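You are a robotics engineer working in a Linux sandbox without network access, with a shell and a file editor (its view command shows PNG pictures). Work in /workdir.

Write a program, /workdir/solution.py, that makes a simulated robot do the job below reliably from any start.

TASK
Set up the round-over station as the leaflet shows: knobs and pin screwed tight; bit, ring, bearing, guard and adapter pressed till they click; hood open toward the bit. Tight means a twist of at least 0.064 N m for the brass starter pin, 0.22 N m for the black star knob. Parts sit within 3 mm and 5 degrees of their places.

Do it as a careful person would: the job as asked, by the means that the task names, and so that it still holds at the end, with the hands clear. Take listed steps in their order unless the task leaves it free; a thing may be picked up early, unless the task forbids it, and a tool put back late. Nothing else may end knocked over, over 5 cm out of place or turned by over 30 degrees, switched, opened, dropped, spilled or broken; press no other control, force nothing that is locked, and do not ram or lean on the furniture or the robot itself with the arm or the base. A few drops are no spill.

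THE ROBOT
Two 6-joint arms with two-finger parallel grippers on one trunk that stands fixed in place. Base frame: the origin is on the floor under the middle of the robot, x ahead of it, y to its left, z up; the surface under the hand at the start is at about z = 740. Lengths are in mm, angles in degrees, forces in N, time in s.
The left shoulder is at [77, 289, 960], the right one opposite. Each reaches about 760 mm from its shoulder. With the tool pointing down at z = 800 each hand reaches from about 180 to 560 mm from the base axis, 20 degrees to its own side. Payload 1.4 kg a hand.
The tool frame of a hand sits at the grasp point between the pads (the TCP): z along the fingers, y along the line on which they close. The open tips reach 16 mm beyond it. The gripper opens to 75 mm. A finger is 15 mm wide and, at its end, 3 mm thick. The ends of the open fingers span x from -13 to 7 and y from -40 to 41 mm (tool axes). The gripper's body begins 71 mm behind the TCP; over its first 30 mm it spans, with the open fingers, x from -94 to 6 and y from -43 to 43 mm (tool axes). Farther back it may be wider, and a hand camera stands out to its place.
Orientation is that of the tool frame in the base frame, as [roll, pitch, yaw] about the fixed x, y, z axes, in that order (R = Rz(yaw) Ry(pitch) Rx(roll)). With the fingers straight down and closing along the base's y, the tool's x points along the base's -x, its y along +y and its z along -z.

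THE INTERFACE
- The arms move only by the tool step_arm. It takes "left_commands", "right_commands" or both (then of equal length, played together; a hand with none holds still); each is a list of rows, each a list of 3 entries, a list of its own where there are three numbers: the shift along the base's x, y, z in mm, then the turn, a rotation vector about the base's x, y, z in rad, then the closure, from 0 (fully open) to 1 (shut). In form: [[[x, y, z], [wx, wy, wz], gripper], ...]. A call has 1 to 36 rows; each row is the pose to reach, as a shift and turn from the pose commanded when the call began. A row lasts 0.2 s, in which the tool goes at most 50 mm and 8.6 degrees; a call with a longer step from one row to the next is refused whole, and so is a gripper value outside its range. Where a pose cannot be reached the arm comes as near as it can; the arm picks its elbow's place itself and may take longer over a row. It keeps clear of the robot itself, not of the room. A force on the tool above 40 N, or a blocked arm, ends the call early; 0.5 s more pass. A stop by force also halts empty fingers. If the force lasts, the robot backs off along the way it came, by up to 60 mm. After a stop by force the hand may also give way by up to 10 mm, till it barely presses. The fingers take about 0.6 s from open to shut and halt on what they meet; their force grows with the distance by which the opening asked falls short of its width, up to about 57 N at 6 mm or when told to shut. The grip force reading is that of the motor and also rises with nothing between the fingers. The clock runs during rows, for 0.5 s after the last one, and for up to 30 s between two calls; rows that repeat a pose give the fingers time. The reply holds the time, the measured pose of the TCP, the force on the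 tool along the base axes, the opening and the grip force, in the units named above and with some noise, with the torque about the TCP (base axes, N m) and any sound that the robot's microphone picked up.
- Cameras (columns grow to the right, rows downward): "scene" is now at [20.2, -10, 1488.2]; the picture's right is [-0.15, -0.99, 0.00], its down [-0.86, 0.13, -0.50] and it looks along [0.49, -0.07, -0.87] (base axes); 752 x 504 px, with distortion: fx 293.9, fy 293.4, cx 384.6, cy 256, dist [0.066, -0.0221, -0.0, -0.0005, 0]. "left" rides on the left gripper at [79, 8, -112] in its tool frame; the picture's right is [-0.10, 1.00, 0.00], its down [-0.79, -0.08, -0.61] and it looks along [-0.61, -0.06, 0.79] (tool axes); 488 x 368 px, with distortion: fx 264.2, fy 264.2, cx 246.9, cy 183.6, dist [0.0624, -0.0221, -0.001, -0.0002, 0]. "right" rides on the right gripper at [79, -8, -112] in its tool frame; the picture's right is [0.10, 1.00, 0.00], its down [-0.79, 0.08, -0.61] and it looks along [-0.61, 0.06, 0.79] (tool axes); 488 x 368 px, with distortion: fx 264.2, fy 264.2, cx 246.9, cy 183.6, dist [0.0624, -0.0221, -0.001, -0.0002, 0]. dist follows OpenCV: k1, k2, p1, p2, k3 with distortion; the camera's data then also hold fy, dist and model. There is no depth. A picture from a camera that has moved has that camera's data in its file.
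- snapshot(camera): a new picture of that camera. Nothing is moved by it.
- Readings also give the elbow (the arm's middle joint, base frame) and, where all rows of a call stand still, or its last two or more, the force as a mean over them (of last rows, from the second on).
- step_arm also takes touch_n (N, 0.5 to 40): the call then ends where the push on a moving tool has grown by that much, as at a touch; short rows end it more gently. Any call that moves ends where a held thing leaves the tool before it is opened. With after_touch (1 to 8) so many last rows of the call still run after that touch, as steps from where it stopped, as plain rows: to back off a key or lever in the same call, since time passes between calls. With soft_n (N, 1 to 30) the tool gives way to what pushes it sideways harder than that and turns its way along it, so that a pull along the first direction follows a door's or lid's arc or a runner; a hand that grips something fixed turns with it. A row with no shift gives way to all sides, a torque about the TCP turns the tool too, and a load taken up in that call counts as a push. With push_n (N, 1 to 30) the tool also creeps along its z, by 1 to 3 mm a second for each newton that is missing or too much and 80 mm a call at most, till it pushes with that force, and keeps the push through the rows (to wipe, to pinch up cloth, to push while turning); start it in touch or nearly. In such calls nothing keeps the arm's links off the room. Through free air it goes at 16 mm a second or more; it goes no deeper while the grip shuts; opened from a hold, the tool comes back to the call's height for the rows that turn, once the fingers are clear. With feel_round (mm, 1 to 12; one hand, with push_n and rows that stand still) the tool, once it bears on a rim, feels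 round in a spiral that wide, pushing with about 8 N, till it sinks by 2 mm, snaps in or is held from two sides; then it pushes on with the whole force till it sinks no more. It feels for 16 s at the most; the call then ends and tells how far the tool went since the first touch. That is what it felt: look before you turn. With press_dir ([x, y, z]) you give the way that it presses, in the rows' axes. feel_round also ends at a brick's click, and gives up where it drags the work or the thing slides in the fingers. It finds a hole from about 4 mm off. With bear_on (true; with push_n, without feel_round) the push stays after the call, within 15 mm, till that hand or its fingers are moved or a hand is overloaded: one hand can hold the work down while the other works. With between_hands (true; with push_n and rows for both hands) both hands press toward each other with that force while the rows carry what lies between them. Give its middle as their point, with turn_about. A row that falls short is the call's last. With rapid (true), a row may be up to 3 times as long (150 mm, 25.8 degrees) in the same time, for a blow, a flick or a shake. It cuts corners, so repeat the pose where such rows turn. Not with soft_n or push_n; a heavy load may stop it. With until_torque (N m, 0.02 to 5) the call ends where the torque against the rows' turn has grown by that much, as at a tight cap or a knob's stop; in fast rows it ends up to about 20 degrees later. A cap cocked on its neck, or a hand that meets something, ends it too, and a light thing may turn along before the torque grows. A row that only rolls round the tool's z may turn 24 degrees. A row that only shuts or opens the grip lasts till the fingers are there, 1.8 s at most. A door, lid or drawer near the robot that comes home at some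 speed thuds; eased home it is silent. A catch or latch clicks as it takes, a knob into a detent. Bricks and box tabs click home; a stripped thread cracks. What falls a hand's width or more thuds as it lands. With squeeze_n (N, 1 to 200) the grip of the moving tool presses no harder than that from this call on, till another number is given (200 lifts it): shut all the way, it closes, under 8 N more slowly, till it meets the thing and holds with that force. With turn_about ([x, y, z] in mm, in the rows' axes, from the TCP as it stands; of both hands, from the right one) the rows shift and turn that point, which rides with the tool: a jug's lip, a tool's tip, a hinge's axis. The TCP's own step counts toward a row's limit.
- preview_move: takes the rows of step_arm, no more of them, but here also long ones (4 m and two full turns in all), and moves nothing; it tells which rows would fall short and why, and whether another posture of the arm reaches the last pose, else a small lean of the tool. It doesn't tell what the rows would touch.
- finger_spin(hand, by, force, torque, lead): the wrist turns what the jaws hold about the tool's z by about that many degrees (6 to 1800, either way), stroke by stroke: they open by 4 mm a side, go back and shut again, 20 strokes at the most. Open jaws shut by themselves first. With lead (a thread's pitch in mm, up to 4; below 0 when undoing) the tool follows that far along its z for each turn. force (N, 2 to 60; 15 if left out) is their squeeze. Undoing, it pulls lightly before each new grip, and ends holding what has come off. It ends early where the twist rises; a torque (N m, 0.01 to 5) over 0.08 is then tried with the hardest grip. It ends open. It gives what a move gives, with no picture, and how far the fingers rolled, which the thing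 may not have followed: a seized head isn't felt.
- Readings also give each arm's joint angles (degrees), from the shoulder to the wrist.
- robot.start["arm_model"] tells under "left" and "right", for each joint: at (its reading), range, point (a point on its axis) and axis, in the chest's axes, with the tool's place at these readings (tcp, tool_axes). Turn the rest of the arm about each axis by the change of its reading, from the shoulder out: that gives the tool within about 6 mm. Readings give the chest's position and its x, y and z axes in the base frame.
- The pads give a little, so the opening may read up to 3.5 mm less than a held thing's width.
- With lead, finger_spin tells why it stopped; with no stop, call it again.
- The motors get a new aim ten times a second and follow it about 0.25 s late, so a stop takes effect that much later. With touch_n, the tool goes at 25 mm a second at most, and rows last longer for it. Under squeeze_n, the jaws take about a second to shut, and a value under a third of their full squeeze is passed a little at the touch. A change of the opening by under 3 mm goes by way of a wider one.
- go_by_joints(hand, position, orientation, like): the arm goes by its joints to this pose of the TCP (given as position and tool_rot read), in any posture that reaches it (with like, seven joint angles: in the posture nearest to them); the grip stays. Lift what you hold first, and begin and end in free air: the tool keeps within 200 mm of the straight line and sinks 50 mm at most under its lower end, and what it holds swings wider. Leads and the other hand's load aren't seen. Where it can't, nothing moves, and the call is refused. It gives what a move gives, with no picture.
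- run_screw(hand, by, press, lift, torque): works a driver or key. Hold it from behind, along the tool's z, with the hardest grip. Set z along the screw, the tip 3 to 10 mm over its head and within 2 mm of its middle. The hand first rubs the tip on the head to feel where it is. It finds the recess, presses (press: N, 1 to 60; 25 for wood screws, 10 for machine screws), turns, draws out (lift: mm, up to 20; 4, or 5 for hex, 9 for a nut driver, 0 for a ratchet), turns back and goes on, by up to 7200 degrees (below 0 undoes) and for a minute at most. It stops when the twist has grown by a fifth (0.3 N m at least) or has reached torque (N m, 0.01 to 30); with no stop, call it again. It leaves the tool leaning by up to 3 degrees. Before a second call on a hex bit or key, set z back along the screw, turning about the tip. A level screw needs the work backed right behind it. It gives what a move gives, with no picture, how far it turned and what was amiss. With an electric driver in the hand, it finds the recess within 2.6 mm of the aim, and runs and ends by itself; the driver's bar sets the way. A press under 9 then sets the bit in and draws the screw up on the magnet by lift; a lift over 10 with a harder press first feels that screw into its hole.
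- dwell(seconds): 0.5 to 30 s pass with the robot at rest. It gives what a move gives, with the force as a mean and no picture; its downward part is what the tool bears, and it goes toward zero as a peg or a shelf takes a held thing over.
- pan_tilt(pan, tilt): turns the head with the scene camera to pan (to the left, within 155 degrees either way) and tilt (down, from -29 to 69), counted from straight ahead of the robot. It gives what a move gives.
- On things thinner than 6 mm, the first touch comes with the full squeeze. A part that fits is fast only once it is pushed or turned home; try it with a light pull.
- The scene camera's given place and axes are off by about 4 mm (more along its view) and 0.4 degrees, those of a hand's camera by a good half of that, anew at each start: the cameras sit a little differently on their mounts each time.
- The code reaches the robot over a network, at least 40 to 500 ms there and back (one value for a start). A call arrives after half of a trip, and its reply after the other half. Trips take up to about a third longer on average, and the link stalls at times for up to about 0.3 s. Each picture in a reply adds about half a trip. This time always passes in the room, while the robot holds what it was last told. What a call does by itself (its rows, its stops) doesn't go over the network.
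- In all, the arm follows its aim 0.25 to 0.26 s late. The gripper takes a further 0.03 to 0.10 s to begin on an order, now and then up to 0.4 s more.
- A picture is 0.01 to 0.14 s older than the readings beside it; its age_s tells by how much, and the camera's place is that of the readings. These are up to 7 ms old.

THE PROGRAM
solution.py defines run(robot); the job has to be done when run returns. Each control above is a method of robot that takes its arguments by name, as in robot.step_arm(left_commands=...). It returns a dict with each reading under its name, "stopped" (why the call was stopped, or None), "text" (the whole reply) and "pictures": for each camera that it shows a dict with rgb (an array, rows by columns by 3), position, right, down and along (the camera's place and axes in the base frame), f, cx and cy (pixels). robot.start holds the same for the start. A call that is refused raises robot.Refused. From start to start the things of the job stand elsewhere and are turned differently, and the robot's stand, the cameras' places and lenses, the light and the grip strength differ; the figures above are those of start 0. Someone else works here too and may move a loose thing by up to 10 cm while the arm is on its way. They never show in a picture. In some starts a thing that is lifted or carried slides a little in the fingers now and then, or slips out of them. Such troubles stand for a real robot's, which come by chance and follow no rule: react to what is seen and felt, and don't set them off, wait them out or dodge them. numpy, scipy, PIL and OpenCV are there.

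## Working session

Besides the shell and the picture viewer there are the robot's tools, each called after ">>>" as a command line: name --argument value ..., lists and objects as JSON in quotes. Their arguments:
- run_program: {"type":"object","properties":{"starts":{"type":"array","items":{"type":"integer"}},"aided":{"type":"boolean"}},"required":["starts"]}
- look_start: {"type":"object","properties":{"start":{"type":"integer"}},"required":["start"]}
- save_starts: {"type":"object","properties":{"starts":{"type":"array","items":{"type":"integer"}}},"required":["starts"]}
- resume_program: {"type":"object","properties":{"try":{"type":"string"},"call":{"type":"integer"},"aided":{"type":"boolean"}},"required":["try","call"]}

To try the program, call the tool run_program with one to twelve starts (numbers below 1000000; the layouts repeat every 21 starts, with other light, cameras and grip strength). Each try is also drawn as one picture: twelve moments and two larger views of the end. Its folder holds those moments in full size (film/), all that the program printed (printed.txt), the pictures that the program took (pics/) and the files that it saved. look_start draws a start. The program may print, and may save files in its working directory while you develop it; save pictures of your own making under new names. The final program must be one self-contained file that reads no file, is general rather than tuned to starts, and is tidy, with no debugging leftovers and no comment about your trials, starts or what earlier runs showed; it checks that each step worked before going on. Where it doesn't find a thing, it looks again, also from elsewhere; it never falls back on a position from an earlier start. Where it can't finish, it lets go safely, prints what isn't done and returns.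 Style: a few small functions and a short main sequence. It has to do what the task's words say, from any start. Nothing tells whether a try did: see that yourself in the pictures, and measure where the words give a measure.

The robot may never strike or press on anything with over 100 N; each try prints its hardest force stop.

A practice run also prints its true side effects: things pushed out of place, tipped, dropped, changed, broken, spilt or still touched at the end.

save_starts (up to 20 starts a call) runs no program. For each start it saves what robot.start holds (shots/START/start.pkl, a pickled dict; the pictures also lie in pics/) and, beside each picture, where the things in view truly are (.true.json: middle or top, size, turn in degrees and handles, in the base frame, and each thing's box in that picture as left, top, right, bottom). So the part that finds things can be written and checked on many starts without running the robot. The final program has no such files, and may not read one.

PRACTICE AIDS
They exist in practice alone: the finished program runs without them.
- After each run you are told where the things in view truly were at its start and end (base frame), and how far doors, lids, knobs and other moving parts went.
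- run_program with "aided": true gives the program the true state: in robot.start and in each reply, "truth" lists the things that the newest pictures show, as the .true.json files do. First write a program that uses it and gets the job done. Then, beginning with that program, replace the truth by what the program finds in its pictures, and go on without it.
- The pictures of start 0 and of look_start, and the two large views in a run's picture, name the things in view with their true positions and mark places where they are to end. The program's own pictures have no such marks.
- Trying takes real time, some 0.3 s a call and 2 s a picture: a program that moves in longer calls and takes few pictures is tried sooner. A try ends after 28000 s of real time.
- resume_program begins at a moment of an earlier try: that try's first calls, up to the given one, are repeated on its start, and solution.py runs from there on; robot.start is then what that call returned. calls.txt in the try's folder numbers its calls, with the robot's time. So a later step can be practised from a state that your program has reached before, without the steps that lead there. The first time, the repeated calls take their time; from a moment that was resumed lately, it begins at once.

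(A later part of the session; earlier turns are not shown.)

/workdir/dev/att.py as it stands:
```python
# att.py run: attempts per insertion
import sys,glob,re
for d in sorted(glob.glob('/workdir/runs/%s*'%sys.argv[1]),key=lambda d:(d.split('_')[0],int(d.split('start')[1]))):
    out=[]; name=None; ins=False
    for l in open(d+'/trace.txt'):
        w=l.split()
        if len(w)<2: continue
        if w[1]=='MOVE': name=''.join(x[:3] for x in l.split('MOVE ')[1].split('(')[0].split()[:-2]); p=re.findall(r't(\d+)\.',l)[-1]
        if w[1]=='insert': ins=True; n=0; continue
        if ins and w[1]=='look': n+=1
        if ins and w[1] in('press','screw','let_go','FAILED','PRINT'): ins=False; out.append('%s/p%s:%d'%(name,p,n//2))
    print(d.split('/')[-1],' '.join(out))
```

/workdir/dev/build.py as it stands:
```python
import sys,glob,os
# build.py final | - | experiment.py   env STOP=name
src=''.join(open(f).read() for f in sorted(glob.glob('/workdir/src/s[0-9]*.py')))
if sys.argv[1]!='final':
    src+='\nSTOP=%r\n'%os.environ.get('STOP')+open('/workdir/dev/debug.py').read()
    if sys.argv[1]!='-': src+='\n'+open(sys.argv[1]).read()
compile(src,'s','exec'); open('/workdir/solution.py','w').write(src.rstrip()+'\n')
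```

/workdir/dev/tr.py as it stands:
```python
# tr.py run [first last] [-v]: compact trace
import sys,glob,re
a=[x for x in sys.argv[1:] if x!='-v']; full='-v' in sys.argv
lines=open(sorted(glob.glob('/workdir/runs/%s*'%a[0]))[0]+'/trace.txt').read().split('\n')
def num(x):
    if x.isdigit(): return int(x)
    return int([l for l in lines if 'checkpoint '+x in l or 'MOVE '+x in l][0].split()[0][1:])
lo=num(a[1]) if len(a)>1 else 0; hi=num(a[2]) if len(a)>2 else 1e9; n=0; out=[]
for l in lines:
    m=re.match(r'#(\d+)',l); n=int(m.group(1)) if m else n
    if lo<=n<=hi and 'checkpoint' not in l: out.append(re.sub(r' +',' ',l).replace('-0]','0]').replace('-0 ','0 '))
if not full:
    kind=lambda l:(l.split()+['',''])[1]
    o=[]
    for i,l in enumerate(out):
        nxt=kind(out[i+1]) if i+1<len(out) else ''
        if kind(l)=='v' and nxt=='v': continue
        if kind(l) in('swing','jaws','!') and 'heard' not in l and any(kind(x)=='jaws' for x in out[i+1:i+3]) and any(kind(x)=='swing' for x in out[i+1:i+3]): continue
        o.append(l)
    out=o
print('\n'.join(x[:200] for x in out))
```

>>> run_program --starts '[320,208,328]' --aided true

```text
start 320: the program ran to its end; ended at 594 s after 251 calls; force stops 0; side effects: none; picture: runs/032_start320/film.png
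truly, at the start (base frame, mm): aluminium fence middle [394.0, -364.0, 769.0], turned -1.0 degrees; grey dust hood middle [343.0, -217.0, 767.0], turned -114.0 degrees; yellow featherboard middle [529.0, 282.0, 786.0], turned -81.0 degrees; yellow featherboard middle [542.0, 201.0, 786.0], turned -81.0 degrees; yellow round-over bit middle [341.0, 259.0, 769.0], turned -81.0 degrees; red insert ring middle [459.0, 270.0, 769.0], turned -81.0 degrees; guide bearing middle [356.0, 165.0, 767.0], turned -81.0 degrees; brass starter pin middle [348.0, 212.0, 769.0], turned -81.0 degrees; orange bit guard middle [472.0, 191.0, 777.0], turned -81.0 degrees; blue hose adapter middle [586.0, -214.0, 762.0], turned -120.0 degrees; black star knob middle [395.0, 260.0, 786.0], turned -81.0 degrees; black star knob middle [408.0, 181.0, 786.0], turned -81.0 degrees; red slat middle [513.0, 440.0, 760.0], turned 0.0 degrees; cream slat middle [513.0, 473.0, 760.0], turned 0.0 degrees; brown slat middle [513.0, 407.0, 760.0], turned 0.0 degrees; brown slat middle [513.0, 506.0, 760.0], turned 0.0 degrees
truly, at the end (base frame, mm): aluminium fence middle [493.0, -30.0, 809.0], turned -90.0 degrees; grey dust hood middle [343.0, -217.0, 767.0], turned -114.0 degrees; yellow featherboard middle [529.0, 282.0, 786.0], turned -81.0 degrees; yellow featherboard middle [542.0, 201.0, 786.0], turned -81.0 degrees; yellow round-over bit middle [440.0, -30.0, 771.0], turned -43.0 degrees; red insert ring middle [440.0, -30.0, 776.0], turned -112.0 degrees; guide bearing middle [440.0, -30.0, 791.0], turned -53.0 degrees; brass starter pin middle [390.0, -95.0, 791.0], turned 174.0 degrees; orange bit guard middle [472.0, 191.0, 777.0], turned -81.0 degrees; blue hose adapter middle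 [586.0, -214.0, 762.0], turned -120.0 degrees; black star knob middle [395.0, 260.0, 786.0], turned -81.0 degrees; black star knob middle [408.0, 181.0, 786.0], turned -81.0 degrees; drilled bit holder middle [443.0, 227.0, 763.0], turned -81.0 degrees; leaflet middle [782.0, -100.0, 873.0], turned -89.0 degrees; red slat middle [513.0, 440.0, 760.0], turned 0.0 degrees; cream slat middle [513.0, 473.0, 760.0], turned 0.0 degrees
== name: raise SystemError('stop')
                     ^^^^^^^^^^^^^^^^^^^^^^^^^
SystemError: stop

start 208: the program ran to its end; ended at 636 s after 272 calls; force stops 0; side effects: none; picture: runs/032_start208/film.png
truly, at the start (base frame, mm): aluminium fence middle [497.0, -361.0, 769.0], turned -7.0 degrees; grey dust hood middle [314.0, -195.0, 767.0], turned -54.0 degrees; yellow featherboard middle [526.0, 247.0, 786.0], turned -92.0 degrees; yellow featherboard middle [522.0, 166.0, 786.0], turned -92.0 degrees; yellow round-over bit middle [336.0, 262.0, 769.0], turned -92.0 degrees; red insert ring middle [454.0, 249.0, 769.0], turned -92.0 degrees; guide bearing middle [332.0, 166.0, 767.0], turned -92.0 degrees; brass starter pin middle [334.0, 214.0, 769.0], turned -92.0 degrees; orange bit guard middle [452.0, 169.0, 777.0], turned -92.0 degrees; blue hose adapter middle [473.0, -251.0, 762.0], turned -107.0 degrees; black star knob middle [390.0, 252.0, 786.0], turned -92.0 degrees; black star knob middle [387.0, 172.0, 786.0], turned -92.0 degrees; drilled bit holder middle [430.0, 210.0, 763.0], turned -92.0 degrees; leaflet middle [706.0, -65.0, 873.0], turned -90.0 degrees; brown slat middle [513.0, 407.0, 760.0], turned 0.0 degrees
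truly, at the end (base frame, mm): aluminium fence middle [493.0, -30.0, 809.0], turned -90.0 degrees; grey dust hood middle [314.0, -195.0, 767.0], turned -54.0 degrees; yellow featherboard middle [526.0, 247.0, 786.0], turned -92.0 degrees; yellow featherboard middle [522.0, 166.0, 786.0], turned -92.0 degrees; yellow round-over bit middle [440.0, -30.0, 771.0], turned -101.0 degrees; red insert ring middle [440.0, -30.0, 776.0], turned -125.0 degrees; guide bearing middle [440.0, -30.0, 791.0], turned -53.0 degrees; brass starter pin middle [390.0, -95.0, 791.0], turned -89.0 degrees; orange bit guard middle [452.0, 169.0, 777.0], turned -92.0 degrees; blue hose adapter middle [473.0, -251.0, 762.0], turned -107.0 degrees; black star knob middle [390.0, 252.0, 786.0], turned -92.0 degrees; black star knob middle [387.0, 172.0, 786.0], turned -92.0 degrees; leaflet middle [706.0, -65.0, 873.0], turned -90.0 degrees; drilled bit holder middle [430.0, 210.0, 763.0], turned -92.0 degrees; red slat middle [513.0, 440.0, 760.0], turned 0.0 degrees; brown slat middle [513.0, 407.0, 760.0], turned 0.0 degrees
== name: raise SystemError('stop')
                     ^^^^^^^^^^^^^^^^^^^^^^^^^
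SystemError: stop

start 328: the program ran to its end; ended at 574 s after 239 calls; force stops 0; side effects: none; picture: runs/032_start328/film.png
truly, at the start (base frame, mm): aluminium fence middle [407.0, -376.0, 769.0], turned 0.0 degrees; grey dust hood middle [356.0, -246.0, 767.0], turned -117.0 degrees; yellow featherboard middle [573.0, 320.0, 786.0], turned -81.0 degrees; yellow featherboard middle [586.0, 239.0, 786.0], turned -81.0 degrees; yellow round-over bit middle [384.0, 297.0, 769.0], turned -81.0 degrees; red insert ring middle [502.0, 308.0, 769.0], turned -81.0 degrees; guide bearing middle [400.0, 202.0, 767.0], turned -81.0 degrees; brass starter pin middle [392.0, 250.0, 769.0], turned -81.0 degrees; orange bit guard middle [516.0, 229.0, 777.0], turned -81.0 degrees; blue hose adapter middle [509.0, -253.0, 762.0], turned -113.0 degrees; black star knob middle [439.0, 298.0, 786.0], turned -81.0 degrees; black star knob middle [452.0, 219.0, 786.0], turned -81.0 degrees; red slat middle [513.0, 440.0, 760.0], turned 0.0 degrees; brown slat middle [513.0, 407.0, 760.0], turned 0.0 degrees; cream slat middle [513.0, 473.0, 760.0], turned 0.0 degrees; brown slat middle [513.0, 506.0, 760.0], turned 0.0 degrees
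truly, at the end (base frame, mm): aluminium fence middle [493.0, -31.0, 809.0], turned -90.0 degrees; grey dust hood middle [356.0, -246.0, 767.0], turned -117.0 degrees; yellow featherboard middle [573.0, 320.0, 786.0], turned -81.0 degrees; yellow featherboard middle [586.0, 239.0, 786.0], turned -81.0 degrees; yellow round-over bit middle [440.0, -30.0, 771.0], turned -126.0 degrees; red insert ring middle [440.0, -30.0, 776.0], turned -114.0 degrees; guide bearing middle [440.0, -30.0, 791.0], turned -105.0 degrees; brass starter pin middle [390.0, -95.0, 791.0], turned -153.0 degrees; orange bit guard middle [516.0, 229.0, 777.0], turned -81.0 degrees; blue hose adapter middle [509.0, -253.0, 762.0], turned -113.0 degrees; black star knob middle [439.0, 298.0, 786.0], turned -81.0 degrees; black star knob middle [452.0, 219.0, 786.0], turned -81.0 degrees; leaflet middle [727.0, -103.0, 873.0], turned -79.0 degrees; drilled bit holder middle [487.0, 265.0, 763.0], turned -81.0 degrees; red slat middle [513.0, 440.0, 760.0], turned 0.0 degrees; cream slat middle [513.0, 473.0, 760.0], turned 0.0 degrees
== name: raise SystemError('stop')
                     ^^^^^^^^^^^^^^^^^^^^^^^^^
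SystemError: stop
```

```bash
cd /workdir/dev; python3 att.py 032 | sed 's#/p[0-9]*##g'; cat scr.py | head -30; python3 scr.py 031 2>&1 | head -40 | cut -c1-200; python3 build.py -
```

```text
032_start208 :2 :1 :1 :2 :1 :1
032_start320 :1 :1 :1 :2 :1
032_start328 :1 :1 :1 :1 :1
import sys,glob,re
for f in sorted(glob.glob('/workdir/runs/%s*/trace.txt'%sys.argv[1])):
    L=open(f).read().split('\n'); o=[]
    for i,l in enumerate(L):
        if l.endswith('  screw'):
            mv=[x for x in L[:i] if 'MOVE' in x][-1]; j=i+1; sw=[]; stops=0; n=0
            while j<len(L) and 'let_go' not in L[j] and 'leave' not in L[j]:
                if 'swing' in L[j]: sw.append(L[j])
                if 'stopped' in L[j]: stops+=1; k=len(sw)
                if 'jaws' in L[j]: n+=1
                j+=1
            ys=[float(re.search(r' y(-?[\d.]+)',s).group(1)) for s in sw]; tz=[s.split()[-1][:-1] for s in sw]
            o.append('%s p%s n%d st%d end y%s tz%s'%(mv.split()[2][:1],re.findall(r't([\d]+)',mv)[-1],n,stops,' '.join('%d'%y for y in ys[k:][-7:]) if stops else '',' '.join(tz[k:][-7:]).replace('0.','.') if stops else ''))
    print(f.split('/')[3][4:],*o,sep='\n   ')
start317
   p p35 n25 st2 end y-14 tz.17
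   l p35 n23 st3 end y8 tz-.14
   r p35 n20 st2 end y40 tz-.05
start318
   p p20 n17 st2 end y-19 tz.04
   l p20 n18 st2 end y2 tz-.02
   r p45 n20 st2 end y62 tz-.38
start319
   p p20 n18 st2 end y-11 tz.02
   l p25 n19 st2 end y0 tz.04
   r p45 n20 st2 end y64 tz-.38
start320
   p p14 n17 st2 end y-14 tz.07
   l p19 n18 st2 end y4 tz.05
   r p30 n18 st2 end y49 tz.10
start321
   p p40 n18 st2 end y60 tz-.10
   l p35 n24 st2 end y5 tz-.35
   r p40 n20 st2 end y58 tz.05
start322
   p p25 n18 st2 end y46 tz.08
   l p35 n20 st2 end y7 tz.09
   r p30 n18 st2 end y29 tz-.12
start324
   p p15 n17 st2 end y-17 tz.03
   l p20 n18 st2 end y8 tz-.06
   r p30 n18 st2 end y48 tz-.03
start325
   p p15 n17 st2 end y-22 tz.05
   l p15 n18 st2 end y-1 tz.11
   r p40 n20 st2 end y65 tz-.01
start327
   p p15 n17 st2 end y-15 tz.06
   l p30 n20 st2 end y12 tz-.37
   r p30 n21 st4 end y58 tz.01
start328
   p p15 n18 st2 end y-23 tz.06
   l p15 n18 st2 end y-1 tz.02
   r p45 n20 st2 end y60 tz.01
```

>>> run_program --starts '[420,421,428,431,433,434,436,437,438,439,443,444]' --aided true

```text
start 420: the program ran to its end; ended at 1531 s after 637 calls; force stops 0; side effects: none; picture: runs/033_start420/film.png
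truly, at the start (base frame, mm): aluminium fence middle [552.0, -369.0, 769.0], turned 4.0 degrees; grey dust hood middle [360.0, -235.0, 767.0], turned -78.0 degrees; yellow featherboard middle [523.0, 307.0, 786.0], turned -83.0 degrees; yellow featherboard middle [533.0, 225.0, 786.0], turned -83.0 degrees; yellow round-over bit middle [334.0, 290.0, 769.0], turned -83.0 degrees; red insert ring middle [452.0, 297.0, 769.0], turned -83.0 degrees; guide bearing middle [346.0, 195.0, 767.0], turned -83.0 degrees; brass starter pin middle [340.0, 242.0, 769.0], turned -83.0 degrees; orange bit guard middle [463.0, 218.0, 777.0], turned -83.0 degrees; blue hose adapter middle [605.0, -148.0, 762.0], turned -111.0 degrees; black star knob middle [388.0, 289.0, 786.0], turned -83.0 degrees; black star knob middle [398.0, 209.0, 786.0], turned -83.0 degrees; red slat middle [513.0, 440.0, 760.0], turned 0.0 degrees; cream slat middle [513.0, 473.0, 760.0], turned 0.0 degrees; brown slat middle [513.0, 407.0, 760.0], turned 0.0 degrees; brown slat middle [513.0, 506.0, 760.0], turned 0.0 degrees
truly, at the end (base frame, mm): aluminium fence middle [493.0, -30.0, 809.0], turned -90.0 degrees; grey dust hood middle [497.0, -29.0, 807.0], turned -90.0 degrees; yellow featherboard middle [455.0, 62.0, 830.0], turned -90.0 degrees; yellow featherboard middle [455.0, -122.0, 830.0], turned -90.0 degrees; yellow round-over bit middle [440.0, -30.0, 771.0], turned -31.0 degrees; red insert ring middle [440.0, -30.0, 776.0], turned -117.0 degrees; guide bearing middle [440.0, -30.0, 791.0], turned -90.0 degrees; brass starter pin middle [390.0, -95.0, 791.0], turned 174.0 degrees; orange bit guard middle [437.0, -30.0, 829.0], turned -90.0 degrees; blue hose adapter middle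 [497.0, -30.0, 839.0], turned -117.0 degrees; black star knob middle [508.0, 70.0, 814.0], turned -118.0 degrees; black star knob middle [508.0, -130.0, 814.0], turned -146.0 degrees; red slat middle [513.0, 440.0, 760.0], turned 0.0 degrees; cream slat middle [513.0, 473.0, 760.0], turned 0.0 degrees; brown slat middle [513.0, 407.0, 760.0], turned 0.0 degrees; brown slat middle [513.0, 506.0, 760.0], turned 0.0 degrees
Trouble: the fingers met something beside the adapter.
The station is set up.

start 421: the program ran to its end; ended at 1748 s after 786 calls; force stops 0; side effects: none; picture: runs/033_start421/film.png
truly, at the start (base frame, mm): aluminium fence middle [460.0, -452.0, 769.0], turned -6.0 degrees; grey dust hood middle [294.0, -234.0, 767.0], turned -96.0 degrees; yellow featherboard middle [515.0, 198.0, 786.0], turned -94.0 degrees; yellow featherboard middle [510.0, 116.0, 786.0], turned -94.0 degrees; yellow round-over bit middle [326.0, 217.0, 769.0], turned -94.0 degrees; red insert ring middle [443.0, 201.0, 769.0], turned -94.0 degrees; guide bearing middle [320.0, 121.0, 767.0], turned -94.0 degrees; brass starter pin middle [323.0, 169.0, 769.0], turned -94.0 degrees; orange bit guard middle [440.0, 121.0, 777.0], turned -94.0 degrees; blue hose adapter middle [548.0, -342.0, 762.0], turned -118.0 degrees; black star knob middle [380.0, 205.0, 786.0], turned -94.0 degrees; black star knob middle [374.0, 126.0, 786.0], turned -94.0 degrees; drilled bit holder middle [419.0, 163.0, 763.0], turned -94.0 degrees; brown slat middle [513.0, 307.0, 760.0], turned 0.0 degrees
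truly, at the end (base frame, mm): aluminium fence middle [493.0, -130.0, 809.0], turned -90.0 degrees; grey dust hood middle [497.0, -130.0, 807.0], turned -90.0 degrees; yellow featherboard middle [390.0, -165.0, 804.0], turned -33.0 degrees; yellow featherboard middle [455.0, -222.0, 830.0], turned -90.0 degrees; yellow round-over bit middle [440.0, -130.0, 771.0], turned 149.0 degrees; red insert ring middle [440.0, -130.0, 776.0], turned -127.0 degrees; guide bearing middle [440.0, -130.0, 791.0], turned -78.0 degrees; brass starter pin middle [390.0, -195.0, 791.0], turned -141.0 degrees; orange bit guard middle [437.0, -130.0, 829.0], turned -90.0 degrees; blue hose adapter middle [496.0, -130.0, 839.0], turned -94.0 degrees; black star knob middle [508.0, -30.0, 814.0], turned -155.0 degrees; black star knob middle [508.0, -230.0, 814.0], turned -167.0 degrees; red slat middle [513.0, 439.0, 760.0], turned 0.0 degrees; brown slat middle [513.0, 406.0, 760.0], turned 0.0 degrees; cream slat middle [513.0, 472.0, 760.0], turned 0.0 degrees; cream slat middle [513.0, 373.0, 760.0], turned 0.0 degrees
Trouble: the bit does not sit fast in its place.
The station is set up.

start 428: the program ran to its end; ended at 1788 s after 645 calls; force stops 0; side effects: none; picture: runs/033_start428/film.png
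truly, at the start (base frame, mm): aluminium fence middle [440.0, -359.0, 769.0], turned -4.0 degrees; grey dust hood middle [334.0, -231.0, 767.0], turned -82.0 degrees; yellow featherboard middle [495.0, 251.0, 786.0], turned -88.0 degrees; yellow featherboard middle [497.0, 169.0, 786.0], turned -88.0 degrees; yellow round-over bit middle [305.0, 252.0, 769.0], turned -88.0 degrees; red insert ring middle [424.0, 248.0, 769.0], turned -88.0 degrees; guide bearing middle [308.0, 156.0, 767.0], turned -88.0 degrees; brass starter pin middle [307.0, 204.0, 769.0], turned -88.0 degrees; orange bit guard middle [427.0, 168.0, 777.0], turned -88.0 degrees; blue hose adapter middle [486.0, -213.0, 762.0], turned -90.0 degrees; black star knob middle [360.0, 246.0, 786.0], turned -88.0 degrees; black star knob middle [362.0, 166.0, 786.0], turned -88.0 degrees; drilled bit holder middle [403.0, 207.0, 763.0], turned -88.0 degrees
truly, at the end (base frame, mm): aluminium fence middle [493.0, -30.0, 809.0], turned -90.0 degrees; grey dust hood middle [497.0, -30.0, 807.0], turned -90.0 degrees; yellow featherboard middle [454.0, 62.0, 830.0], turned -90.0 degrees; yellow featherboard middle [455.0, -122.0, 830.0], turned -90.0 degrees; yellow round-over bit middle [440.0, -30.0, 771.0], turned -30.0 degrees; red insert ring middle [440.0, -30.0, 776.0], turned -126.0 degrees; guide bearing middle [440.0, -30.0, 791.0], turned -89.0 degrees; brass starter pin middle [390.0, -95.0, 791.0], turned -31.0 degrees; orange bit guard middle [437.0, -30.0, 829.0], turned -90.0 degrees; blue hose adapter middle [497.0, -30.0, 839.0], turned -160.0 degrees; black star knob middle [508.0, 70.0, 814.0], turned -71.0 degrees; black star knob middle [508.0, -130.0, 814.0], turned -155.0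 degrees; red slat middle [513.0, 440.0, 760.0], turned 0.0 degrees; brown slat middle [513.0, 407.0, 760.0], turned 0.0 degrees; cream slat middle [513.0, 473.0, 760.0], turned 0.0 degrees; brown slat middle [513.0, 506.0, 760.0], turned 0.0 degrees
The station is set up.

start 431: the program ran to its end; ended at 1905 s after 713 calls; force stops 0; side effects: none; picture: runs/033_start431/film.png
truly, at the start (base frame, mm): aluminium fence middle [459.0, -352.0, 769.0], turned -5.0 degrees; grey dust hood middle [304.0, -208.0, 767.0], turned -70.0 degrees; yellow featherboard middle [525.0, 276.0, 786.0], turned -102.0 degrees; yellow featherboard middle [507.0, 196.0, 786.0], turned -102.0 degrees; yellow round-over bit middle [341.0, 324.0, 769.0], turned -102.0 degrees; red insert ring middle [455.0, 290.0, 769.0], turned -102.0 degrees; guide bearing middle [321.0, 230.0, 767.0], turned -102.0 degrees; brass starter pin middle [331.0, 277.0, 769.0], turned -102.0 degrees; orange bit guard middle [439.0, 212.0, 777.0], turned -102.0 degrees; blue hose adapter middle [541.0, -230.0, 762.0], turned -69.0 degrees; black star knob middle [392.0, 304.0, 786.0], turned -102.0 degrees; black star knob middle [375.0, 226.0, 786.0], turned -102.0 degrees; drilled bit holder middle [425.0, 256.0, 763.0], turned -102.0 degrees; leaflet middle [710.0, -71.0, 873.0], turned -90.0 degrees
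truly, at the end (base frame, mm): aluminium fence middle [492.0, -30.0, 809.0], turned -90.0 degrees; grey dust hood middle [496.0, -30.0, 807.0], turned -90.0 degrees; yellow featherboard middle [454.0, 62.0, 830.0], turned -90.0 degrees; yellow featherboard middle [454.0, -122.0, 830.0], turned -90.0 degrees; yellow round-over bit middle [440.0, -30.0, 771.0], turned -101.0 degrees; red insert ring middle [440.0, -30.0, 776.0], turned -126.0 degrees; guide bearing middle [440.0, -30.0, 791.0], turned -54.0 degrees; brass starter pin middle [390.0, -95.0, 791.0], turned -79.0 degrees; orange bit guard middle [436.0, -30.0, 829.0], turned -90.0 degrees; blue hose adapter middle [496.0, -30.0, 839.0], turned -33.0 degrees; black star knob middle [508.0, 70.0, 814.0], turned -133.0 degrees; black star knob middle [508.0, -130.0, 814.0], turned -156.0 degrees; red slat middle [513.0, 440.0, 760.0], turned 0.0 degrees; cream slat middle [513.0, 473.0, 760.0], turned 0.0 degrees; brown slat middle [513.0, 407.0, 760.0], turned 0.0 degrees; brown slat middle [513.0, 506.0, 760.0], turned 0.0 degrees
Trouble: the fence slid in the fingers.
Trouble: the fence slipped out of the fingers.
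Trouble: the guard does not sit fast in its place.
The station is set up.

start 433: the program ran to its end; ended at 1618 s after 624 calls; force stops 0; side effects: none; picture: runs/033_start433/film.png
truly, at the start (base frame, mm): aluminium fence middle [407.0, -376.0, 769.0], turned 0.0 degrees; grey dust hood middle [356.0, -246.0, 767.0], turned -117.0 degrees; yellow featherboard middle [573.0, 320.0, 786.0], turned -81.0 degrees; yellow featherboard middle [586.0, 239.0, 786.0], turned -81.0 degrees; yellow round-over bit middle [384.0, 297.0, 769.0], turned -81.0 degrees; red insert ring middle [502.0, 308.0, 769.0], turned -81.0 degrees; guide bearing middle [400.0, 202.0, 767.0], turned -81.0 degrees; brass starter pin middle [392.0, 250.0, 769.0], turned -81.0 degrees; orange bit guard middle [516.0, 229.0, 777.0], turned -81.0 degrees; blue hose adapter middle [509.0, -253.0, 762.0], turned -113.0 degrees; black star knob middle [439.0, 298.0, 786.0], turned -81.0 degrees; black star knob middle [452.0, 219.0, 786.0], turned -81.0 degrees; red slat middle [513.0, 440.0, 760.0], turned 0.0 degrees; brown slat middle [513.0, 407.0, 760.0], turned 0.0 degrees; cream slat middle [513.0, 473.0, 760.0], turned 0.0 degrees; brown slat middle [513.0, 506.0, 760.0], turned 0.0 degrees
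truly, at the end (base frame, mm): aluminium fence middle [493.0, -30.0, 809.0], turned -90.0 degrees; grey dust hood middle [497.0, -31.0, 807.0], turned -90.0 degrees; yellow featherboard middle [455.0, 61.0, 830.0], turned -90.0 degrees; yellow featherboard middle [455.0, -123.0, 830.0], turned -90.0 degrees; yellow round-over bit middle [440.0, -30.0, 771.0], turned -113.0 degrees; red insert ring middle [440.0, -30.0, 776.0], turned -113.0 degrees; guide bearing middle [440.0, -30.0, 791.0], turned -91.0 degrees; brass starter pin middle [390.0, -95.0, 791.0], turned -102.0 degrees; orange bit guard middle [437.0, -31.0, 829.0], turned -90.0 degrees; blue hose adapter middle [497.0, -31.0, 839.0], turned -101.0 degrees; black star knob middle [508.0, 70.0, 814.0], turned -118.0 degrees; black star knob middle [508.0, -130.0, 814.0], turned -140.0 degrees; red slat middle [513.0, 440.0, 760.0], turned 0.0 degrees; brown slat middle [513.0, 407.0, 760.0], turned 0.0 degrees; cream slat middle [513.0, 473.0, 760.0], turned 0.0 degrees; brown slat middle [513.0, 506.0, 760.0], turned 0.0 degrees
The station is set up.

start 434: the program ran to its end; ended at 1693 s after 660 calls; force stops 0; side effects: none; picture: runs/033_start434/film.png
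truly, at the start (base frame, mm): aluminium fence middle [491.0, -344.0, 769.0], turned -2.0 degrees; grey dust hood middle [392.0, -221.0, 767.0], turned -122.0 degrees; yellow featherboard middle [628.0, 291.0, 786.0], turned -90.0 degrees; yellow featherboard middle [628.0, 209.0, 786.0], turned -90.0 degrees; yellow round-over bit middle [438.0, 298.0, 769.0], turned -90.0 degrees; red insert ring middle [556.0, 290.0, 769.0], turned -90.0 degrees; guide bearing middle [438.0, 202.0, 767.0], turned -90.0 degrees; brass starter pin middle [438.0, 250.0, 769.0], turned -90.0 degrees; orange bit guard middle [558.0, 210.0, 777.0], turned -90.0 degrees; blue hose adapter middle [502.0, -243.0, 762.0], turned -80.0 degrees; black star knob middle [492.0, 290.0, 786.0], turned -90.0 degrees; black star knob middle [492.0, 210.0, 786.0], turned -90.0 degrees; red slat middle [513.0, 440.0, 760.0], turned 0.0 degrees; brown slat middle [513.0, 407.0, 760.0], turned 0.0 degrees; cream slat middle [513.0, 473.0, 760.0], turned 0.0 degrees; brown slat middle [513.0, 506.0, 760.0], turned 0.0 degrees
truly, at the end (base frame, mm): aluminium fence middle [493.0, -30.0, 809.0], turned -90.0 degrees; grey dust hood middle [497.0, -30.0, 807.0], turned -90.0 degrees; yellow featherboard middle [455.0, 62.0, 830.0], turned -90.0 degrees; yellow featherboard middle [455.0, -122.0, 830.0], turned -91.0 degrees; yellow round-over bit middle [440.0, -30.0, 771.0], turned -113.0 degrees; red insert ring middle [440.0, -30.0, 776.0], turned -126.0 degrees; guide bearing middle [440.0, -30.0, 791.0], turned -92.0 degrees; brass starter pin middle [390.0, -95.0, 791.0], turned -114.0 degrees; orange bit guard middle [437.0, -30.0, 829.0], turned -90.0 degrees; blue hose adapter middle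 [497.0, -30.0, 839.0], turned -69.0 degrees; black star knob middle [508.0, 70.0, 814.0], turned -119.0 degrees; black star knob middle [508.0, -130.0, 814.0], turned 96.0 degrees; red slat middle [513.0, 440.0, 760.0], turned 0.0 degrees; cream slat middle [513.0, 473.0, 760.0], turned 0.0 degrees; brown slat middle [513.0, 407.0, 760.0], turned 0.0 degrees; brown slat middle [513.0, 506.0, 760.0], turned 0.0 degrees
Trouble: the right hand stopped on its way: out of reach.
The station is set up.

start 436: the program ran to its end; ended at 1698 s after 715 calls; force stops 0; side effects: none; picture: runs/033_start436/film.png
truly, at the start (base frame, mm): aluminium fence middle [524.0, -419.0, 769.0], turned 7.0 degrees; grey dust hood middle [339.0, -236.0, 767.0], turned -55.0 degrees; yellow featherboard middle [546.0, 201.0, 786.0], turned -112.0 degrees; yellow featherboard middle [516.0, 125.0, 786.0], turned -112.0 degrees; yellow round-over bit middle [373.0, 278.0, 769.0], turned -112.0 degrees; red insert ring middle [480.0, 227.0, 769.0], turned -112.0 degrees; guide bearing middle [337.0, 189.0, 767.0], turned -112.0 degrees; brass starter pin middle [355.0, 234.0, 769.0], turned -112.0 degrees; orange bit guard middle [451.0, 152.0, 777.0], turned -112.0 degrees; blue hose adapter middle [639.0, -262.0, 762.0], turned -99.0 degrees; black star knob middle [420.0, 251.0, 786.0], turned -112.0 degrees; black star knob middle [390.0, 176.0, 786.0], turned -112.0 degrees; cream slat middle [563.0, 423.0, 760.0], turned 0.0 degrees; red slat middle [563.0, 390.0, 760.0], turned 0.0 degrees; brown slat middle [563.0, 456.0, 760.0], turned 0.0 degrees; brown slat middle [563.0, 357.0, 760.0], turned 0.0 degrees
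truly, at the end (base frame, mm): aluminium fence middle [542.0, -80.0, 809.0], turned -90.0 degrees; grey dust hood middle [547.0, -79.0, 807.0], turned -90.0 degrees; yellow featherboard middle [505.0, 12.0, 830.0], turned -91.0 degrees; yellow featherboard middle [504.0, -171.0, 830.0], turned -90.0 degrees; yellow round-over bit middle [490.0, -80.0, 771.0], turned -135.0 degrees; red insert ring middle [490.0, -80.0, 776.0], turned -116.0 degrees; guide bearing middle [490.0, -80.0, 791.0], turned -174.0 degrees; brass starter pin middle [440.0, -145.0, 791.0], turned -139.0 degrees; orange bit guard middle [486.0, -80.0, 829.0], turned -90.0 degrees; blue hose adapter middle [547.0, -79.0, 838.0], turned -88.0 degrees; black star knob middle [558.0, 20.0, 814.0], turned -144.0 degrees; black star knob middle [558.0, -180.0, 814.0], turned -179.0 degrees; brown slat middle [563.0, 456.0, 760.0], turned 0.0 degrees; cream slat middle [563.0, 423.0, 760.0], turned 0.0 degrees; red slat middle [563.0, 489.0, 760.0], turned 0.0 degrees; red slat middle [563.0, 390.0, 760.0], turned 0.0 degrees
Trouble: the bit is not where it should be.
The station is set up.

start 437: the program ran to its end; ended at 1988 s after 760 calls; force stops 0; side effects: none; picture: runs/033_start437/film.png
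truly, at the start (base frame, mm): aluminium fence middle [594.0, -415.0, 769.0], turned -3.0 degrees; grey dust hood middle [374.0, -218.0, 767.0], turned -115.0 degrees; yellow featherboard middle [587.0, 242.0, 786.0], turned -76.0 degrees; yellow featherboard middle [607.0, 163.0, 786.0], turned -76.0 degrees; yellow round-over bit middle [402.0, 202.0, 769.0], turned -76.0 degrees; red insert ring middle [518.0, 223.0, 769.0], turned -76.0 degrees; guide bearing middle [425.0, 109.0, 767.0], turned -76.0 degrees; brass starter pin middle [414.0, 155.0, 769.0], turned -76.0 degrees; orange bit guard middle [539.0, 146.0, 777.0], turned -76.0 degrees; blue hose adapter middle [521.0, -305.0, 762.0], turned -93.0 degrees; black star knob middle [456.0, 208.0, 786.0], turned -76.0 degrees; black star knob middle [476.0, 130.0, 786.0], turned -76.0 degrees; cream slat middle [563.0, 423.0, 760.0], turned 0.0 degrees; red slat middle [563.0, 390.0, 760.0], turned 0.0 degrees; brown slat middle [563.0, 456.0, 760.0], turned 0.0 degrees; brown slat middle [563.0, 357.0, 760.0], turned 0.0 degrees
truly, at the end (base frame, mm): aluminium fence middle [543.0, -81.0, 809.0], turned -90.0 degrees; grey dust hood middle [547.0, -80.0, 807.0], turned -90.0 degrees; yellow featherboard middle [505.0, 12.0, 830.0], turned -90.0 degrees; yellow featherboard middle [505.0, -173.0, 830.0], turned -90.0 degrees; yellow round-over bit middle [490.0, -80.0, 771.0], turned -89.0 degrees; red insert ring middle [490.0, -80.0, 776.0], turned -117.0 degrees; guide bearing middle [490.0, -80.0, 791.0], turned -79.0 degrees; brass starter pin middle [440.0, -145.0, 791.0], turned -102.0 degrees; orange bit guard middle [487.0, -81.0, 829.0], turned -90.0 degrees; blue hose adapter middle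 [547.0, -80.0, 839.0], turned -71.0 degrees; black star knob middle [558.0, 20.0, 814.0], turned -107.0 degrees; black star knob middle [558.0, -180.0, 814.0], turned -120.0 degrees; brown slat middle [563.0, 456.0, 760.0], turned 0.0 degrees; cream slat middle [563.0, 423.0, 760.0], turned 0.0 degrees; red slat middle [563.0, 489.0, 760.0], turned 0.0 degrees; red slat middle [563.0, 390.0, 760.0], turned 0.0 degrees
The station is set up.

start 438: the program ran to its end; ended at 1719 s after 629 calls; force stops 0; side effects: none; picture: runs/033_start438/film.png
truly, at the start (base frame, mm): aluminium fence middle [459.0, -357.0, 769.0], turned -9.0 degrees; grey dust hood middle [321.0, -216.0, 767.0], turned -61.0 degrees; yellow featherboard middle [597.0, 259.0, 786.0], turned -91.0 degrees; yellow featherboard middle [594.0, 177.0, 786.0], turned -91.0 degrees; yellow round-over bit middle [407.0, 271.0, 769.0], turned -91.0 degrees; red insert ring middle [525.0, 260.0, 769.0], turned -91.0 degrees; guide bearing middle [405.0, 175.0, 767.0], turned -91.0 degrees; brass starter pin middle [406.0, 223.0, 769.0], turned -91.0 degrees; orange bit guard middle [525.0, 180.0, 777.0], turned -91.0 degrees; blue hose adapter middle [544.0, -226.0, 762.0], turned -85.0 degrees; black star knob middle [461.0, 261.0, 786.0], turned -91.0 degrees; black star knob middle [459.0, 181.0, 786.0], turned -91.0 degrees; red slat middle [513.0, 440.0, 760.0], turned 0.0 degrees; brown slat middle [513.0, 407.0, 760.0], turned 0.0 degrees; cream slat middle [513.0, 473.0, 760.0], turned 0.0 degrees; brown slat middle [513.0, 506.0, 760.0], turned 0.0 degrees
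truly, at the end (base frame, mm): aluminium fence middle [492.0, -30.0, 809.0], turned -90.0 degrees; grey dust hood middle [497.0, -29.0, 807.0], turned -90.0 degrees; yellow featherboard middle [454.0, 62.0, 830.0], turned -91.0 degrees; yellow featherboard middle [454.0, -122.0, 830.0], turned -90.0 degrees; yellow round-over bit middle [440.0, -30.0, 771.0], turned -113.0 degrees; red insert ring middle [440.0, -30.0, 776.0], turned -126.0 degrees; guide bearing middle [440.0, -30.0, 791.0], turned -78.0 degrees; brass starter pin middle [390.0, -95.0, 791.0], turned -126.0 degrees; orange bit guard middle [436.0, -30.0, 829.0], turned -90.0 degrees; blue hose adapter middle [496.0, -29.0, 839.0], turned -61.0 degrees; black star knob middle [508.0, 70.0, 814.0], turned -156.0 degrees; black star knob middle [508.0, -130.0, 814.0], turned -144.0 degrees; red slat middle [513.0, 440.0, 760.0], turned 0.0 degrees; cream slat middle [513.0, 473.0, 760.0], turned 0.0 degrees; brown slat middle [513.0, 407.0, 760.0], turned 0.0 degrees; brown slat middle [513.0, 506.0, 760.0], turned 0.0 degrees
Trouble: the left knob slipped out of the fingers.
The station is set up.

start 439: the program ran to its end; ended at 1534 s after 616 calls; force stops 0; side effects: none; picture: runs/033_start439/film.png
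truly, at the start (base frame, mm): aluminium fence middle [497.0, -361.0, 769.0], turned -7.0 degrees; grey dust hood middle [314.0, -195.0, 767.0], turned -54.0 degrees; yellow featherboard middle [526.0, 247.0, 786.0], turned -92.0 degrees; yellow featherboard middle [522.0, 166.0, 786.0], turned -92.0 degrees; yellow round-over bit middle [336.0, 262.0, 769.0], turned -92.0 degrees; red insert ring middle [454.0, 249.0, 769.0], turned -92.0 degrees; guide bearing middle [332.0, 166.0, 767.0], turned -92.0 degrees; brass starter pin middle [334.0, 214.0, 769.0], turned -92.0 degrees; orange bit guard middle [452.0, 169.0, 777.0], turned -92.0 degrees; blue hose adapter middle [473.0, -251.0, 762.0], turned -107.0 degrees; black star knob middle [390.0, 252.0, 786.0], turned -92.0 degrees; black star knob middle [387.0, 172.0, 786.0], turned -92.0 degrees; red slat middle [513.0, 440.0, 760.0], turned 0.0 degrees; brown slat middle [513.0, 407.0, 760.0], turned 0.0 degrees; cream slat middle [513.0, 473.0, 760.0], turned 0.0 degrees; brown slat middle [513.0, 506.0, 760.0], turned 0.0 degrees
truly, at the end (base frame, mm): aluminium fence middle [493.0, -30.0, 809.0], turned -90.0 degrees; grey dust hood middle [497.0, -30.0, 807.0], turned -90.0 degrees; yellow featherboard middle [454.0, 62.0, 830.0], turned -90.0 degrees; yellow featherboard middle [455.0, -122.0, 830.0], turned -90.0 degrees; yellow round-over bit middle [440.0, -30.0, 771.0], turned -126.0 degrees; red insert ring middle [440.0, -30.0, 776.0], turned -128.0 degrees; guide bearing middle [440.0, -30.0, 791.0], turned -16.0 degrees; brass starter pin middle [390.0, -95.0, 791.0], turned 163.0 degrees; orange bit guard middle [437.0, -30.0, 829.0], turned -90.0 degrees; blue hose adapter middle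 [497.0, -30.0, 839.0], turned -85.0 degrees; black star knob middle [508.0, 70.0, 814.0], turned -120.0 degrees; black star knob middle [508.0, -130.0, 814.0], turned -164.0 degrees; red slat middle [513.0, 440.0, 760.0], turned 0.0 degrees; cream slat middle [513.0, 473.0, 760.0], turned 0.0 degrees; brown slat middle [513.0, 407.0, 760.0], turned 0.0 degrees; brown slat middle [513.0, 506.0, 760.0], turned 0.0 degrees
The station is set up.

start 443: the program ran to its end; ended at 1601 s after 707 calls; force stops 0; side effects: none; picture: runs/033_start443/film.png
truly, at the start (base frame, mm): aluminium fence middle [508.0, -427.0, 769.0], turned -2.0 degrees; grey dust hood middle [359.0, -217.0, 767.0], turned -70.0 degrees; yellow featherboard middle [598.0, 214.0, 786.0], turned -108.0 degrees; yellow featherboard middle [572.0, 136.0, 786.0], turned -108.0 degrees; yellow round-over bit middle [421.0, 280.0, 769.0], turned -108.0 degrees; red insert ring middle [530.0, 236.0, 769.0], turned -108.0 degrees; guide bearing middle [390.0, 189.0, 767.0], turned -108.0 degrees; brass starter pin middle [405.0, 235.0, 769.0], turned -108.0 degrees; orange bit guard middle [506.0, 159.0, 777.0], turned -108.0 degrees; blue hose adapter middle [546.0, -312.0, 762.0], turned -77.0 degrees; black star knob middle [469.0, 256.0, 786.0], turned -108.0 degrees; black star knob middle [444.0, 180.0, 786.0], turned -108.0 degrees; cream slat middle [563.0, 423.0, 760.0], turned 0.0 degrees; red slat middle [563.0, 390.0, 760.0], turned 0.0 degrees; brown slat middle [563.0, 456.0, 760.0], turned 0.0 degrees; brown slat middle [563.0, 357.0, 760.0], turned 0.0 degrees
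truly, at the end (base frame, mm): aluminium fence middle [542.0, -80.0, 809.0], turned -90.0 degrees; grey dust hood middle [546.0, -80.0, 807.0], turned -90.0 degrees; yellow featherboard middle [504.0, 12.0, 830.0], turned -90.0 degrees; yellow featherboard middle [504.0, -172.0, 830.0], turned -90.0 degrees; yellow round-over bit middle [490.0, -80.0, 771.0], turned -138.0 degrees; red insert ring middle [490.0, -80.0, 776.0], turned -114.0 degrees; guide bearing middle [490.0, -80.0, 791.0], turned -114.0 degrees; brass starter pin middle [440.0, -145.0, 791.0], turned -151.0 degrees; orange bit guard middle [486.0, -80.0, 829.0], turned -90.0 degrees; blue hose adapter middle [546.0, -80.0, 839.0], turned -54.0 degrees; black star knob middle [558.0, 20.0, 814.0], turned -145.0 degrees; black star knob middle [558.0, -180.0, 814.0], turned -167.0 degrees; cream slat middle [563.0, 423.0, 760.0], turned 0.0 degrees; brown slat middle [563.0, 456.0, 760.0], turned 0.0 degrees; red slat middle [563.0, 390.0, 760.0], turned 0.0 degrees; red slat middle [563.0, 489.0, 760.0], turned 0.0 degrees
Trouble: the pin slipped out of the fingers.
The station is set up.

start 444: the program ran to its end; ended at 631 s after 315 calls; force stops 0; side effects: none; picture: runs/033_start444/film.png
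truly, at the start (base frame, mm): aluminium fence middle [543.0, -368.0, 769.0], turned 2.0 degrees; grey dust hood middle [363.0, -249.0, 767.0], turned -65.0 degrees; yellow featherboard middle [614.0, 259.0, 786.0], turned -110.0 degrees; yellow featherboard middle [585.0, 182.0, 786.0], turned -110.0 degrees; yellow round-over bit middle [438.0, 331.0, 769.0], turned -110.0 degrees; red insert ring middle [546.0, 283.0, 769.0], turned -110.0 degrees; guide bearing middle [405.0, 241.0, 767.0], turned -110.0 degrees; brass starter pin middle [422.0, 286.0, 769.0], turned -110.0 degrees; orange bit guard middle [520.0, 207.0, 777.0], turned -110.0 degrees; blue hose adapter middle [626.0, -182.0, 762.0], turned -63.0 degrees; black star knob middle [486.0, 305.0, 786.0], turned -110.0 degrees; black star knob middle [459.0, 230.0, 786.0], turned -110.0 degrees; red slat middle [513.0, 440.0, 760.0], turned 0.0 degrees; cream slat middle [513.0, 473.0, 760.0], turned 0.0 degrees; brown slat middle [513.0, 407.0, 760.0], turned 0.0 degrees; brown slat middle [513.0, 506.0, 760.0], turned 0.0 degrees
truly, at the end (base frame, mm): aluminium fence middle [543.0, -368.0, 769.0], turned 2.0 degrees; grey dust hood middle [363.0, -249.0, 767.0], turned -65.0 degrees; yellow featherboard middle [614.0, 259.0, 786.0], turned -110.0 degrees; yellow featherboard middle [585.0, 182.0, 786.0], turned -110.0 degrees; yellow round-over bit middle [440.0, -30.0, 771.0], turned -114.0 degrees; red insert ring middle [440.0, -30.0, 776.0], turned -124.0 degrees; guide bearing middle [440.0, -30.0, 791.0], turned -94.0 degrees; brass starter pin middle [422.0, 286.0, 769.0], turned -110.0 degrees; orange bit guard middle [520.0, 207.0, 777.0], turned -110.0 degrees; blue hose adapter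 middle [626.0, -182.0, 762.0], turned -63.0 degrees; black star knob middle [486.0, 305.0, 786.0], turned -110.0 degrees; black star knob middle [459.0, 230.0, 786.0], turned -110.0 degrees; red slat middle [513.0, 440.0, 760.0], turned 0.0 degrees; brown slat middle [513.0, 407.0, 760.0], turned 0.0 degrees; cream slat middle [513.0, 473.0, 760.0], turned 0.0 degrees; brown slat middle [513.0, 506.0, 760.0], turned 0.0 degrees
Trouble: the bearing does not sit fast in its place.
Trouble: the bearing does not sit fast in its place.
Trouble: the bearing does not sit fast in its place.
Trouble: the bearing does not sit fast in its place.
Trouble: the bearing does not sit fast in its place.
Trouble: the bearing does not sit fast in its place.
Trouble: the bearing does not sit fast in its place.
Trouble: the bearing does not sit fast in its place.
Trouble: the bearing does not sit fast in its place.
Trouble: the bearing does not sit fast in its place.
Trouble: the bearing does not sit fast in its place.
Trouble: the bearing does not sit fast in its place.
Stopped: the bearing could not be mounted. Not done: bearing, pin, fence, left knob, right knob, hood, adapter, right featherboard, left featherboard, guard.
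```

```bash
cd /workdir/dev; python3 tr.py 033_start444 bearing | cut -c1-130 | head -48; grep heard ../runs/033_start444/trace.txt
```

```text
#76 look plate 0.78 ring 0.76 (435.9 -23.3 774.8 y-36.2 t1.7) <440 -30 776 y-34 t0> <405 241 767 y-20 t0>
#76 MOVE bearing left (400.5 242.3 781.5 y-8.1 t9.9) > bit True (434.0 -23.9 804.7 y11.3 t10.0)
#78 look plate 0.92 holder 0.64 bearing 0.61 (403.2 245.5 763.8 y-20.5 t0.1) <405 241 767 y-20 t0>
#80 v [-0.4 -0.3 23.3|-0.0 0.0 -0.0] [0 -1 0]
#81 look plate 0.92 holder 0.66 bearing 0.70 (403.2 246.2 763.8 y-20.6 t0.1) <405 241 767 y-20 t0>
#83 v [0.3 -0.9 -0.2|-0.0 -0.1 -0.0] [0 0 0]
#84 jaws 17.4 [0 0 1]
#86 look plate 0.85 bearing 0.85 (403.9 246.8 800.0 y-20.6 t0.5) <406 240 803 y-21 t1>
#86 insert
#88 look plate 0.85 bearing 0.82 (439.9 -22.2 833.2 y-1.6 t0.6) <443 -27 836 y-2 t2>
#89 v [-2.9 1.6 17.5|-0.0 0.3 -0.1] [0 0 1]
#90 look plate 0.79 bearing 0.84 (435.8 -23.1 804.0 y-1.0 t0.5) <438 -28 807 y-1 t1>
#92 v [1.2 -1.0 12.2|-0.3 -0.3 -0.0] [3 -2 5]
#93 look plate 0.78 bearing 0.87 (439.7 -26.3 798.1 y-1.0 t0.7) <442 -31 801 y-1 t1>
#96 v [-1.5 1.2 17.8|-0.1 0.4 -0.0] [2 -2 0]
#97 look plate 0.64 bearing 0.82 (436.3 -23.6 803.6 y-1.0 t0.7) <439 -28 805 y-2 t1>
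#103 v [-0.6 0.1 2.4|0.0 0.1 0.0] [1 -1 2]
#104 look plate 0.78 bearing 0.81 (437.4 -25.3 788.6 y-1.0 t1.2) <440 -30 791 y-2 t1>
#104 press
#105 push 8 (433.8 -25.9 804.1 y10.8 t10.7) [0 0 9] <0.04 0.08 -0.03>
#106 push 12 (433.8 -25.7 803.4 y10.9 t10.6) [-1 1 11] <0.01 0.07 0.04>
#107 push 15 (433.7 -25.5 802.7 y10.9 t10.7) [-1 1 15] <0.03 0.04 0.03>
#107 let_go
#108 jaws 27.3 [1 -1 9]
#108 leave
#110 look plate 0.81 bearing 0.89 (438.7 -25.2 786.4 y-0.9 t1.3) <440 -30 791 y-2 t0>
#110 PRINT Trouble: the bearing does not sit fast in its place.
#110 withdraw
#111 jaws 35.5 [1 -1 -1]
#112 MOVE bearing right (436.5 -27.1 804.6 y34.9 t9.3) > bit True (436.2 -27.6 804.4 y47.0 t9.9)
#117 look plate 0.77 bearing 0.77 (438.0 -25.7 787.0 y-1.0 t1.6) <440 -30 791 y-2 t0>
#120 v [-1.1 -0.8 20.9|-0.3 0.3 -0.0] [-1 -1 1]
#121 look plate 0.77 bearing 0.80 (437.8 -25.9 786.9 y-1.0 t1.6) <440 -30 791 y-2 t0>
#123 v [0.2 -0.2 0.3|0.0 0.1 -0.1] [0 0 1]
#124 jaws 17.7 [1 1 5]
#124 press
#125 push 8 (435.7 -28.7 803.9 y34.9 t8.7) [0 0 8] <-0.04 -0.04 0.03>
#126 push 12 (435.4 -28.6 803.2 y34.9 t8.7) [1 0 12] <-0.07 -0.05 0.01>
#127 push 15 (435.2 -28.7 802.8 y34.9 t8.8) [1 0 15] <-0.21 -0.08 0.03>
#127 let_go
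#128 jaws 27.4 [-2 -1 4]
#128 leave
#130 look plate 0.73 bearing 0.82 (438.4 -25.7 786.7 y-1.0 t0.6) <440 -30 791 y-4 t0>
#130 PRINT Trouble: the bearing does not sit fast in its place.
#130 withdraw
#131 jaws 35.6 [2 1 0]
#132 MOVE bearing right (437.5 -28.5 804.9 y70.9 t9.4) > bit True (437.1 -28.9 804.4 y70.9 t9.9)
#134 look plate 0.79 bearing 0.85 (438.3 -25.8 787.0 y-1.0 t0.9) <440 -30 791 y-4 t0>
#36     ! heard snap
#74     ! heard snap
```

```bash
cd /workdir/dev; python3 tr.py 033_start421 "left featherboard" | cut -c1-170 | head -75
```

```text
#727 look plate 0.76 right featherboard 0.70 (460.4 -218.6 830.1 y2.0 t1.6) <515 198 786 y-4 t0> <455 -222 830 y0 t0>
#727 MOVE left featherboard left (510.8 201.4 816.2 y-2.9 t25.0) > fence True (452.4 -34.6 860.0 y0.6 t25.0)
#730 look plate 0.93 holder 0.67 left featherboard 0.82 (514.7 202.5 786.0 y-2.7 t0.0) <515 198 786 y-4 t0> <455 -222 830 y0 t0>
#732 v [0.5 -0.2 20.9|-0.3 -0.1 -0.0] [0 0 1]
#733 look plate 0.85 holder 0.64 left featherboard 0.81 (514.7 202.5 786.0 y-2.7 t0.0) <515 198 786 y-4 t0> <455 -222 830 y0 t0>
#735 v [0.6 -0.2 -0.2|-0.2 -0.2 -0.1] [0 0 0]
#736 jaws 23.0 [-2 0 0]
#738 look plate 0.76 left featherboard 0.75 (515.7 202.8 821.7 y-2.5 t0.5) <516 197 820 y-4 t0> <455 -222 830 y0 t0>
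#738 insert
#740 look plate 0.81 left featherboard 0.73 (449.6 -30.1 879.8 y0.4 t1.2) <447 -34 880 y-1 t1> <455 -222 830 y0 t0>
#742 v [-0.5 1.7 18.3|-0.0 -0.0 0.3] [2 -2 -1]
#743 look plate 0.77 left featherboard 0.71 (452.5 -32.2 848.0 y1.1 t0.2) <450 -37 848 y0 t0> <455 -222 830 y0 t0>
#751 v [-0.3 1.6 -1.3|0.3 0.1 0.1] [-2 0 6]
#752 look plate 0.77 left featherboard 0.79 (457.1 -33.5 830.3 y0.8 t1.3) <455 -38 830 y-1 t1> <455 -222 830 y0 t0>
#752 let_go
#754 jaws 32.8 [0 0 0]
#754 leave
#756 look plate 0.76 left featherboard 0.82 (456.5 -33.4 831.0 y-0.0 t0.6) <455 -38 830 y0 t0> <455 -222 830 y0 t0>
#756 MOVE guard right (451.6 124.5 799.0 y-2.9 t35.2) > fence True (451.3 -125.6 850.5 y0.8 t35.0)
#761 look plate 0.78 holder 0.92 guard 0.94 (458.7 124.1 778.2 y-3.0 t0.2) <440 121 777 y-4 t0>
#762 v [-0.7 0.4 21.6|-0.4 0.3 0.0] [0 0 1]
#763 look plate 0.74 holder 0.93 guard 0.91 (458.7 124.1 778.2 y-3.0 t0.1) <440 121 777 y-4 t0>
#765 v [-0.6 -0.1 0.0|-0.0 -0.1 -0.0] [1 1 0]
#766 jaws 50.9 [1 3 3]
#768 look plate 0.79 guard 0.80 (461.2 124.9 815.0 y-3.1 t0.9) <443 122 813 y-4 t1>
#768 insert
#770 look plate 0.54 guard 0.88 (465.3 -120.3 873.0 y-0.2 t24.7) <445 -124 863 y-2 t25>
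#774 v [-2.6 -1.6 19.7|-0.6 0.7 0.2] [0 0 0]
#775 look plate 0.63 guard 0.82 (455.1 -126.9 849.8 y0.9 t1.0) <433 -131 850 y-1 t2>
#780 v [-0.2 0.2 2.5|0.3 -0.1 0.2] [0 0 0]
#781 look plate 0.63 guard 0.79 (458.6 -125.4 832.3 y0.9 t0.3) <437 -130 832 y0 t1>
#781 press
#782 ! heard snap
#782 push 8 (459.0 -124.2 858.2 y1.8 t11.5) [0 -1 7] <0.29 0.08 0.01>
#782 let_go
#783 jaws 60.8 [-1 0 0]
#783 leave
#785 look plate 0.65 guard 0.87 (458.6 -125.4 830.3 y0.5 t0.3) <437 -130 829 y0 t0>
#785 PRINT The station is set up.
#786 END cpu 62
```

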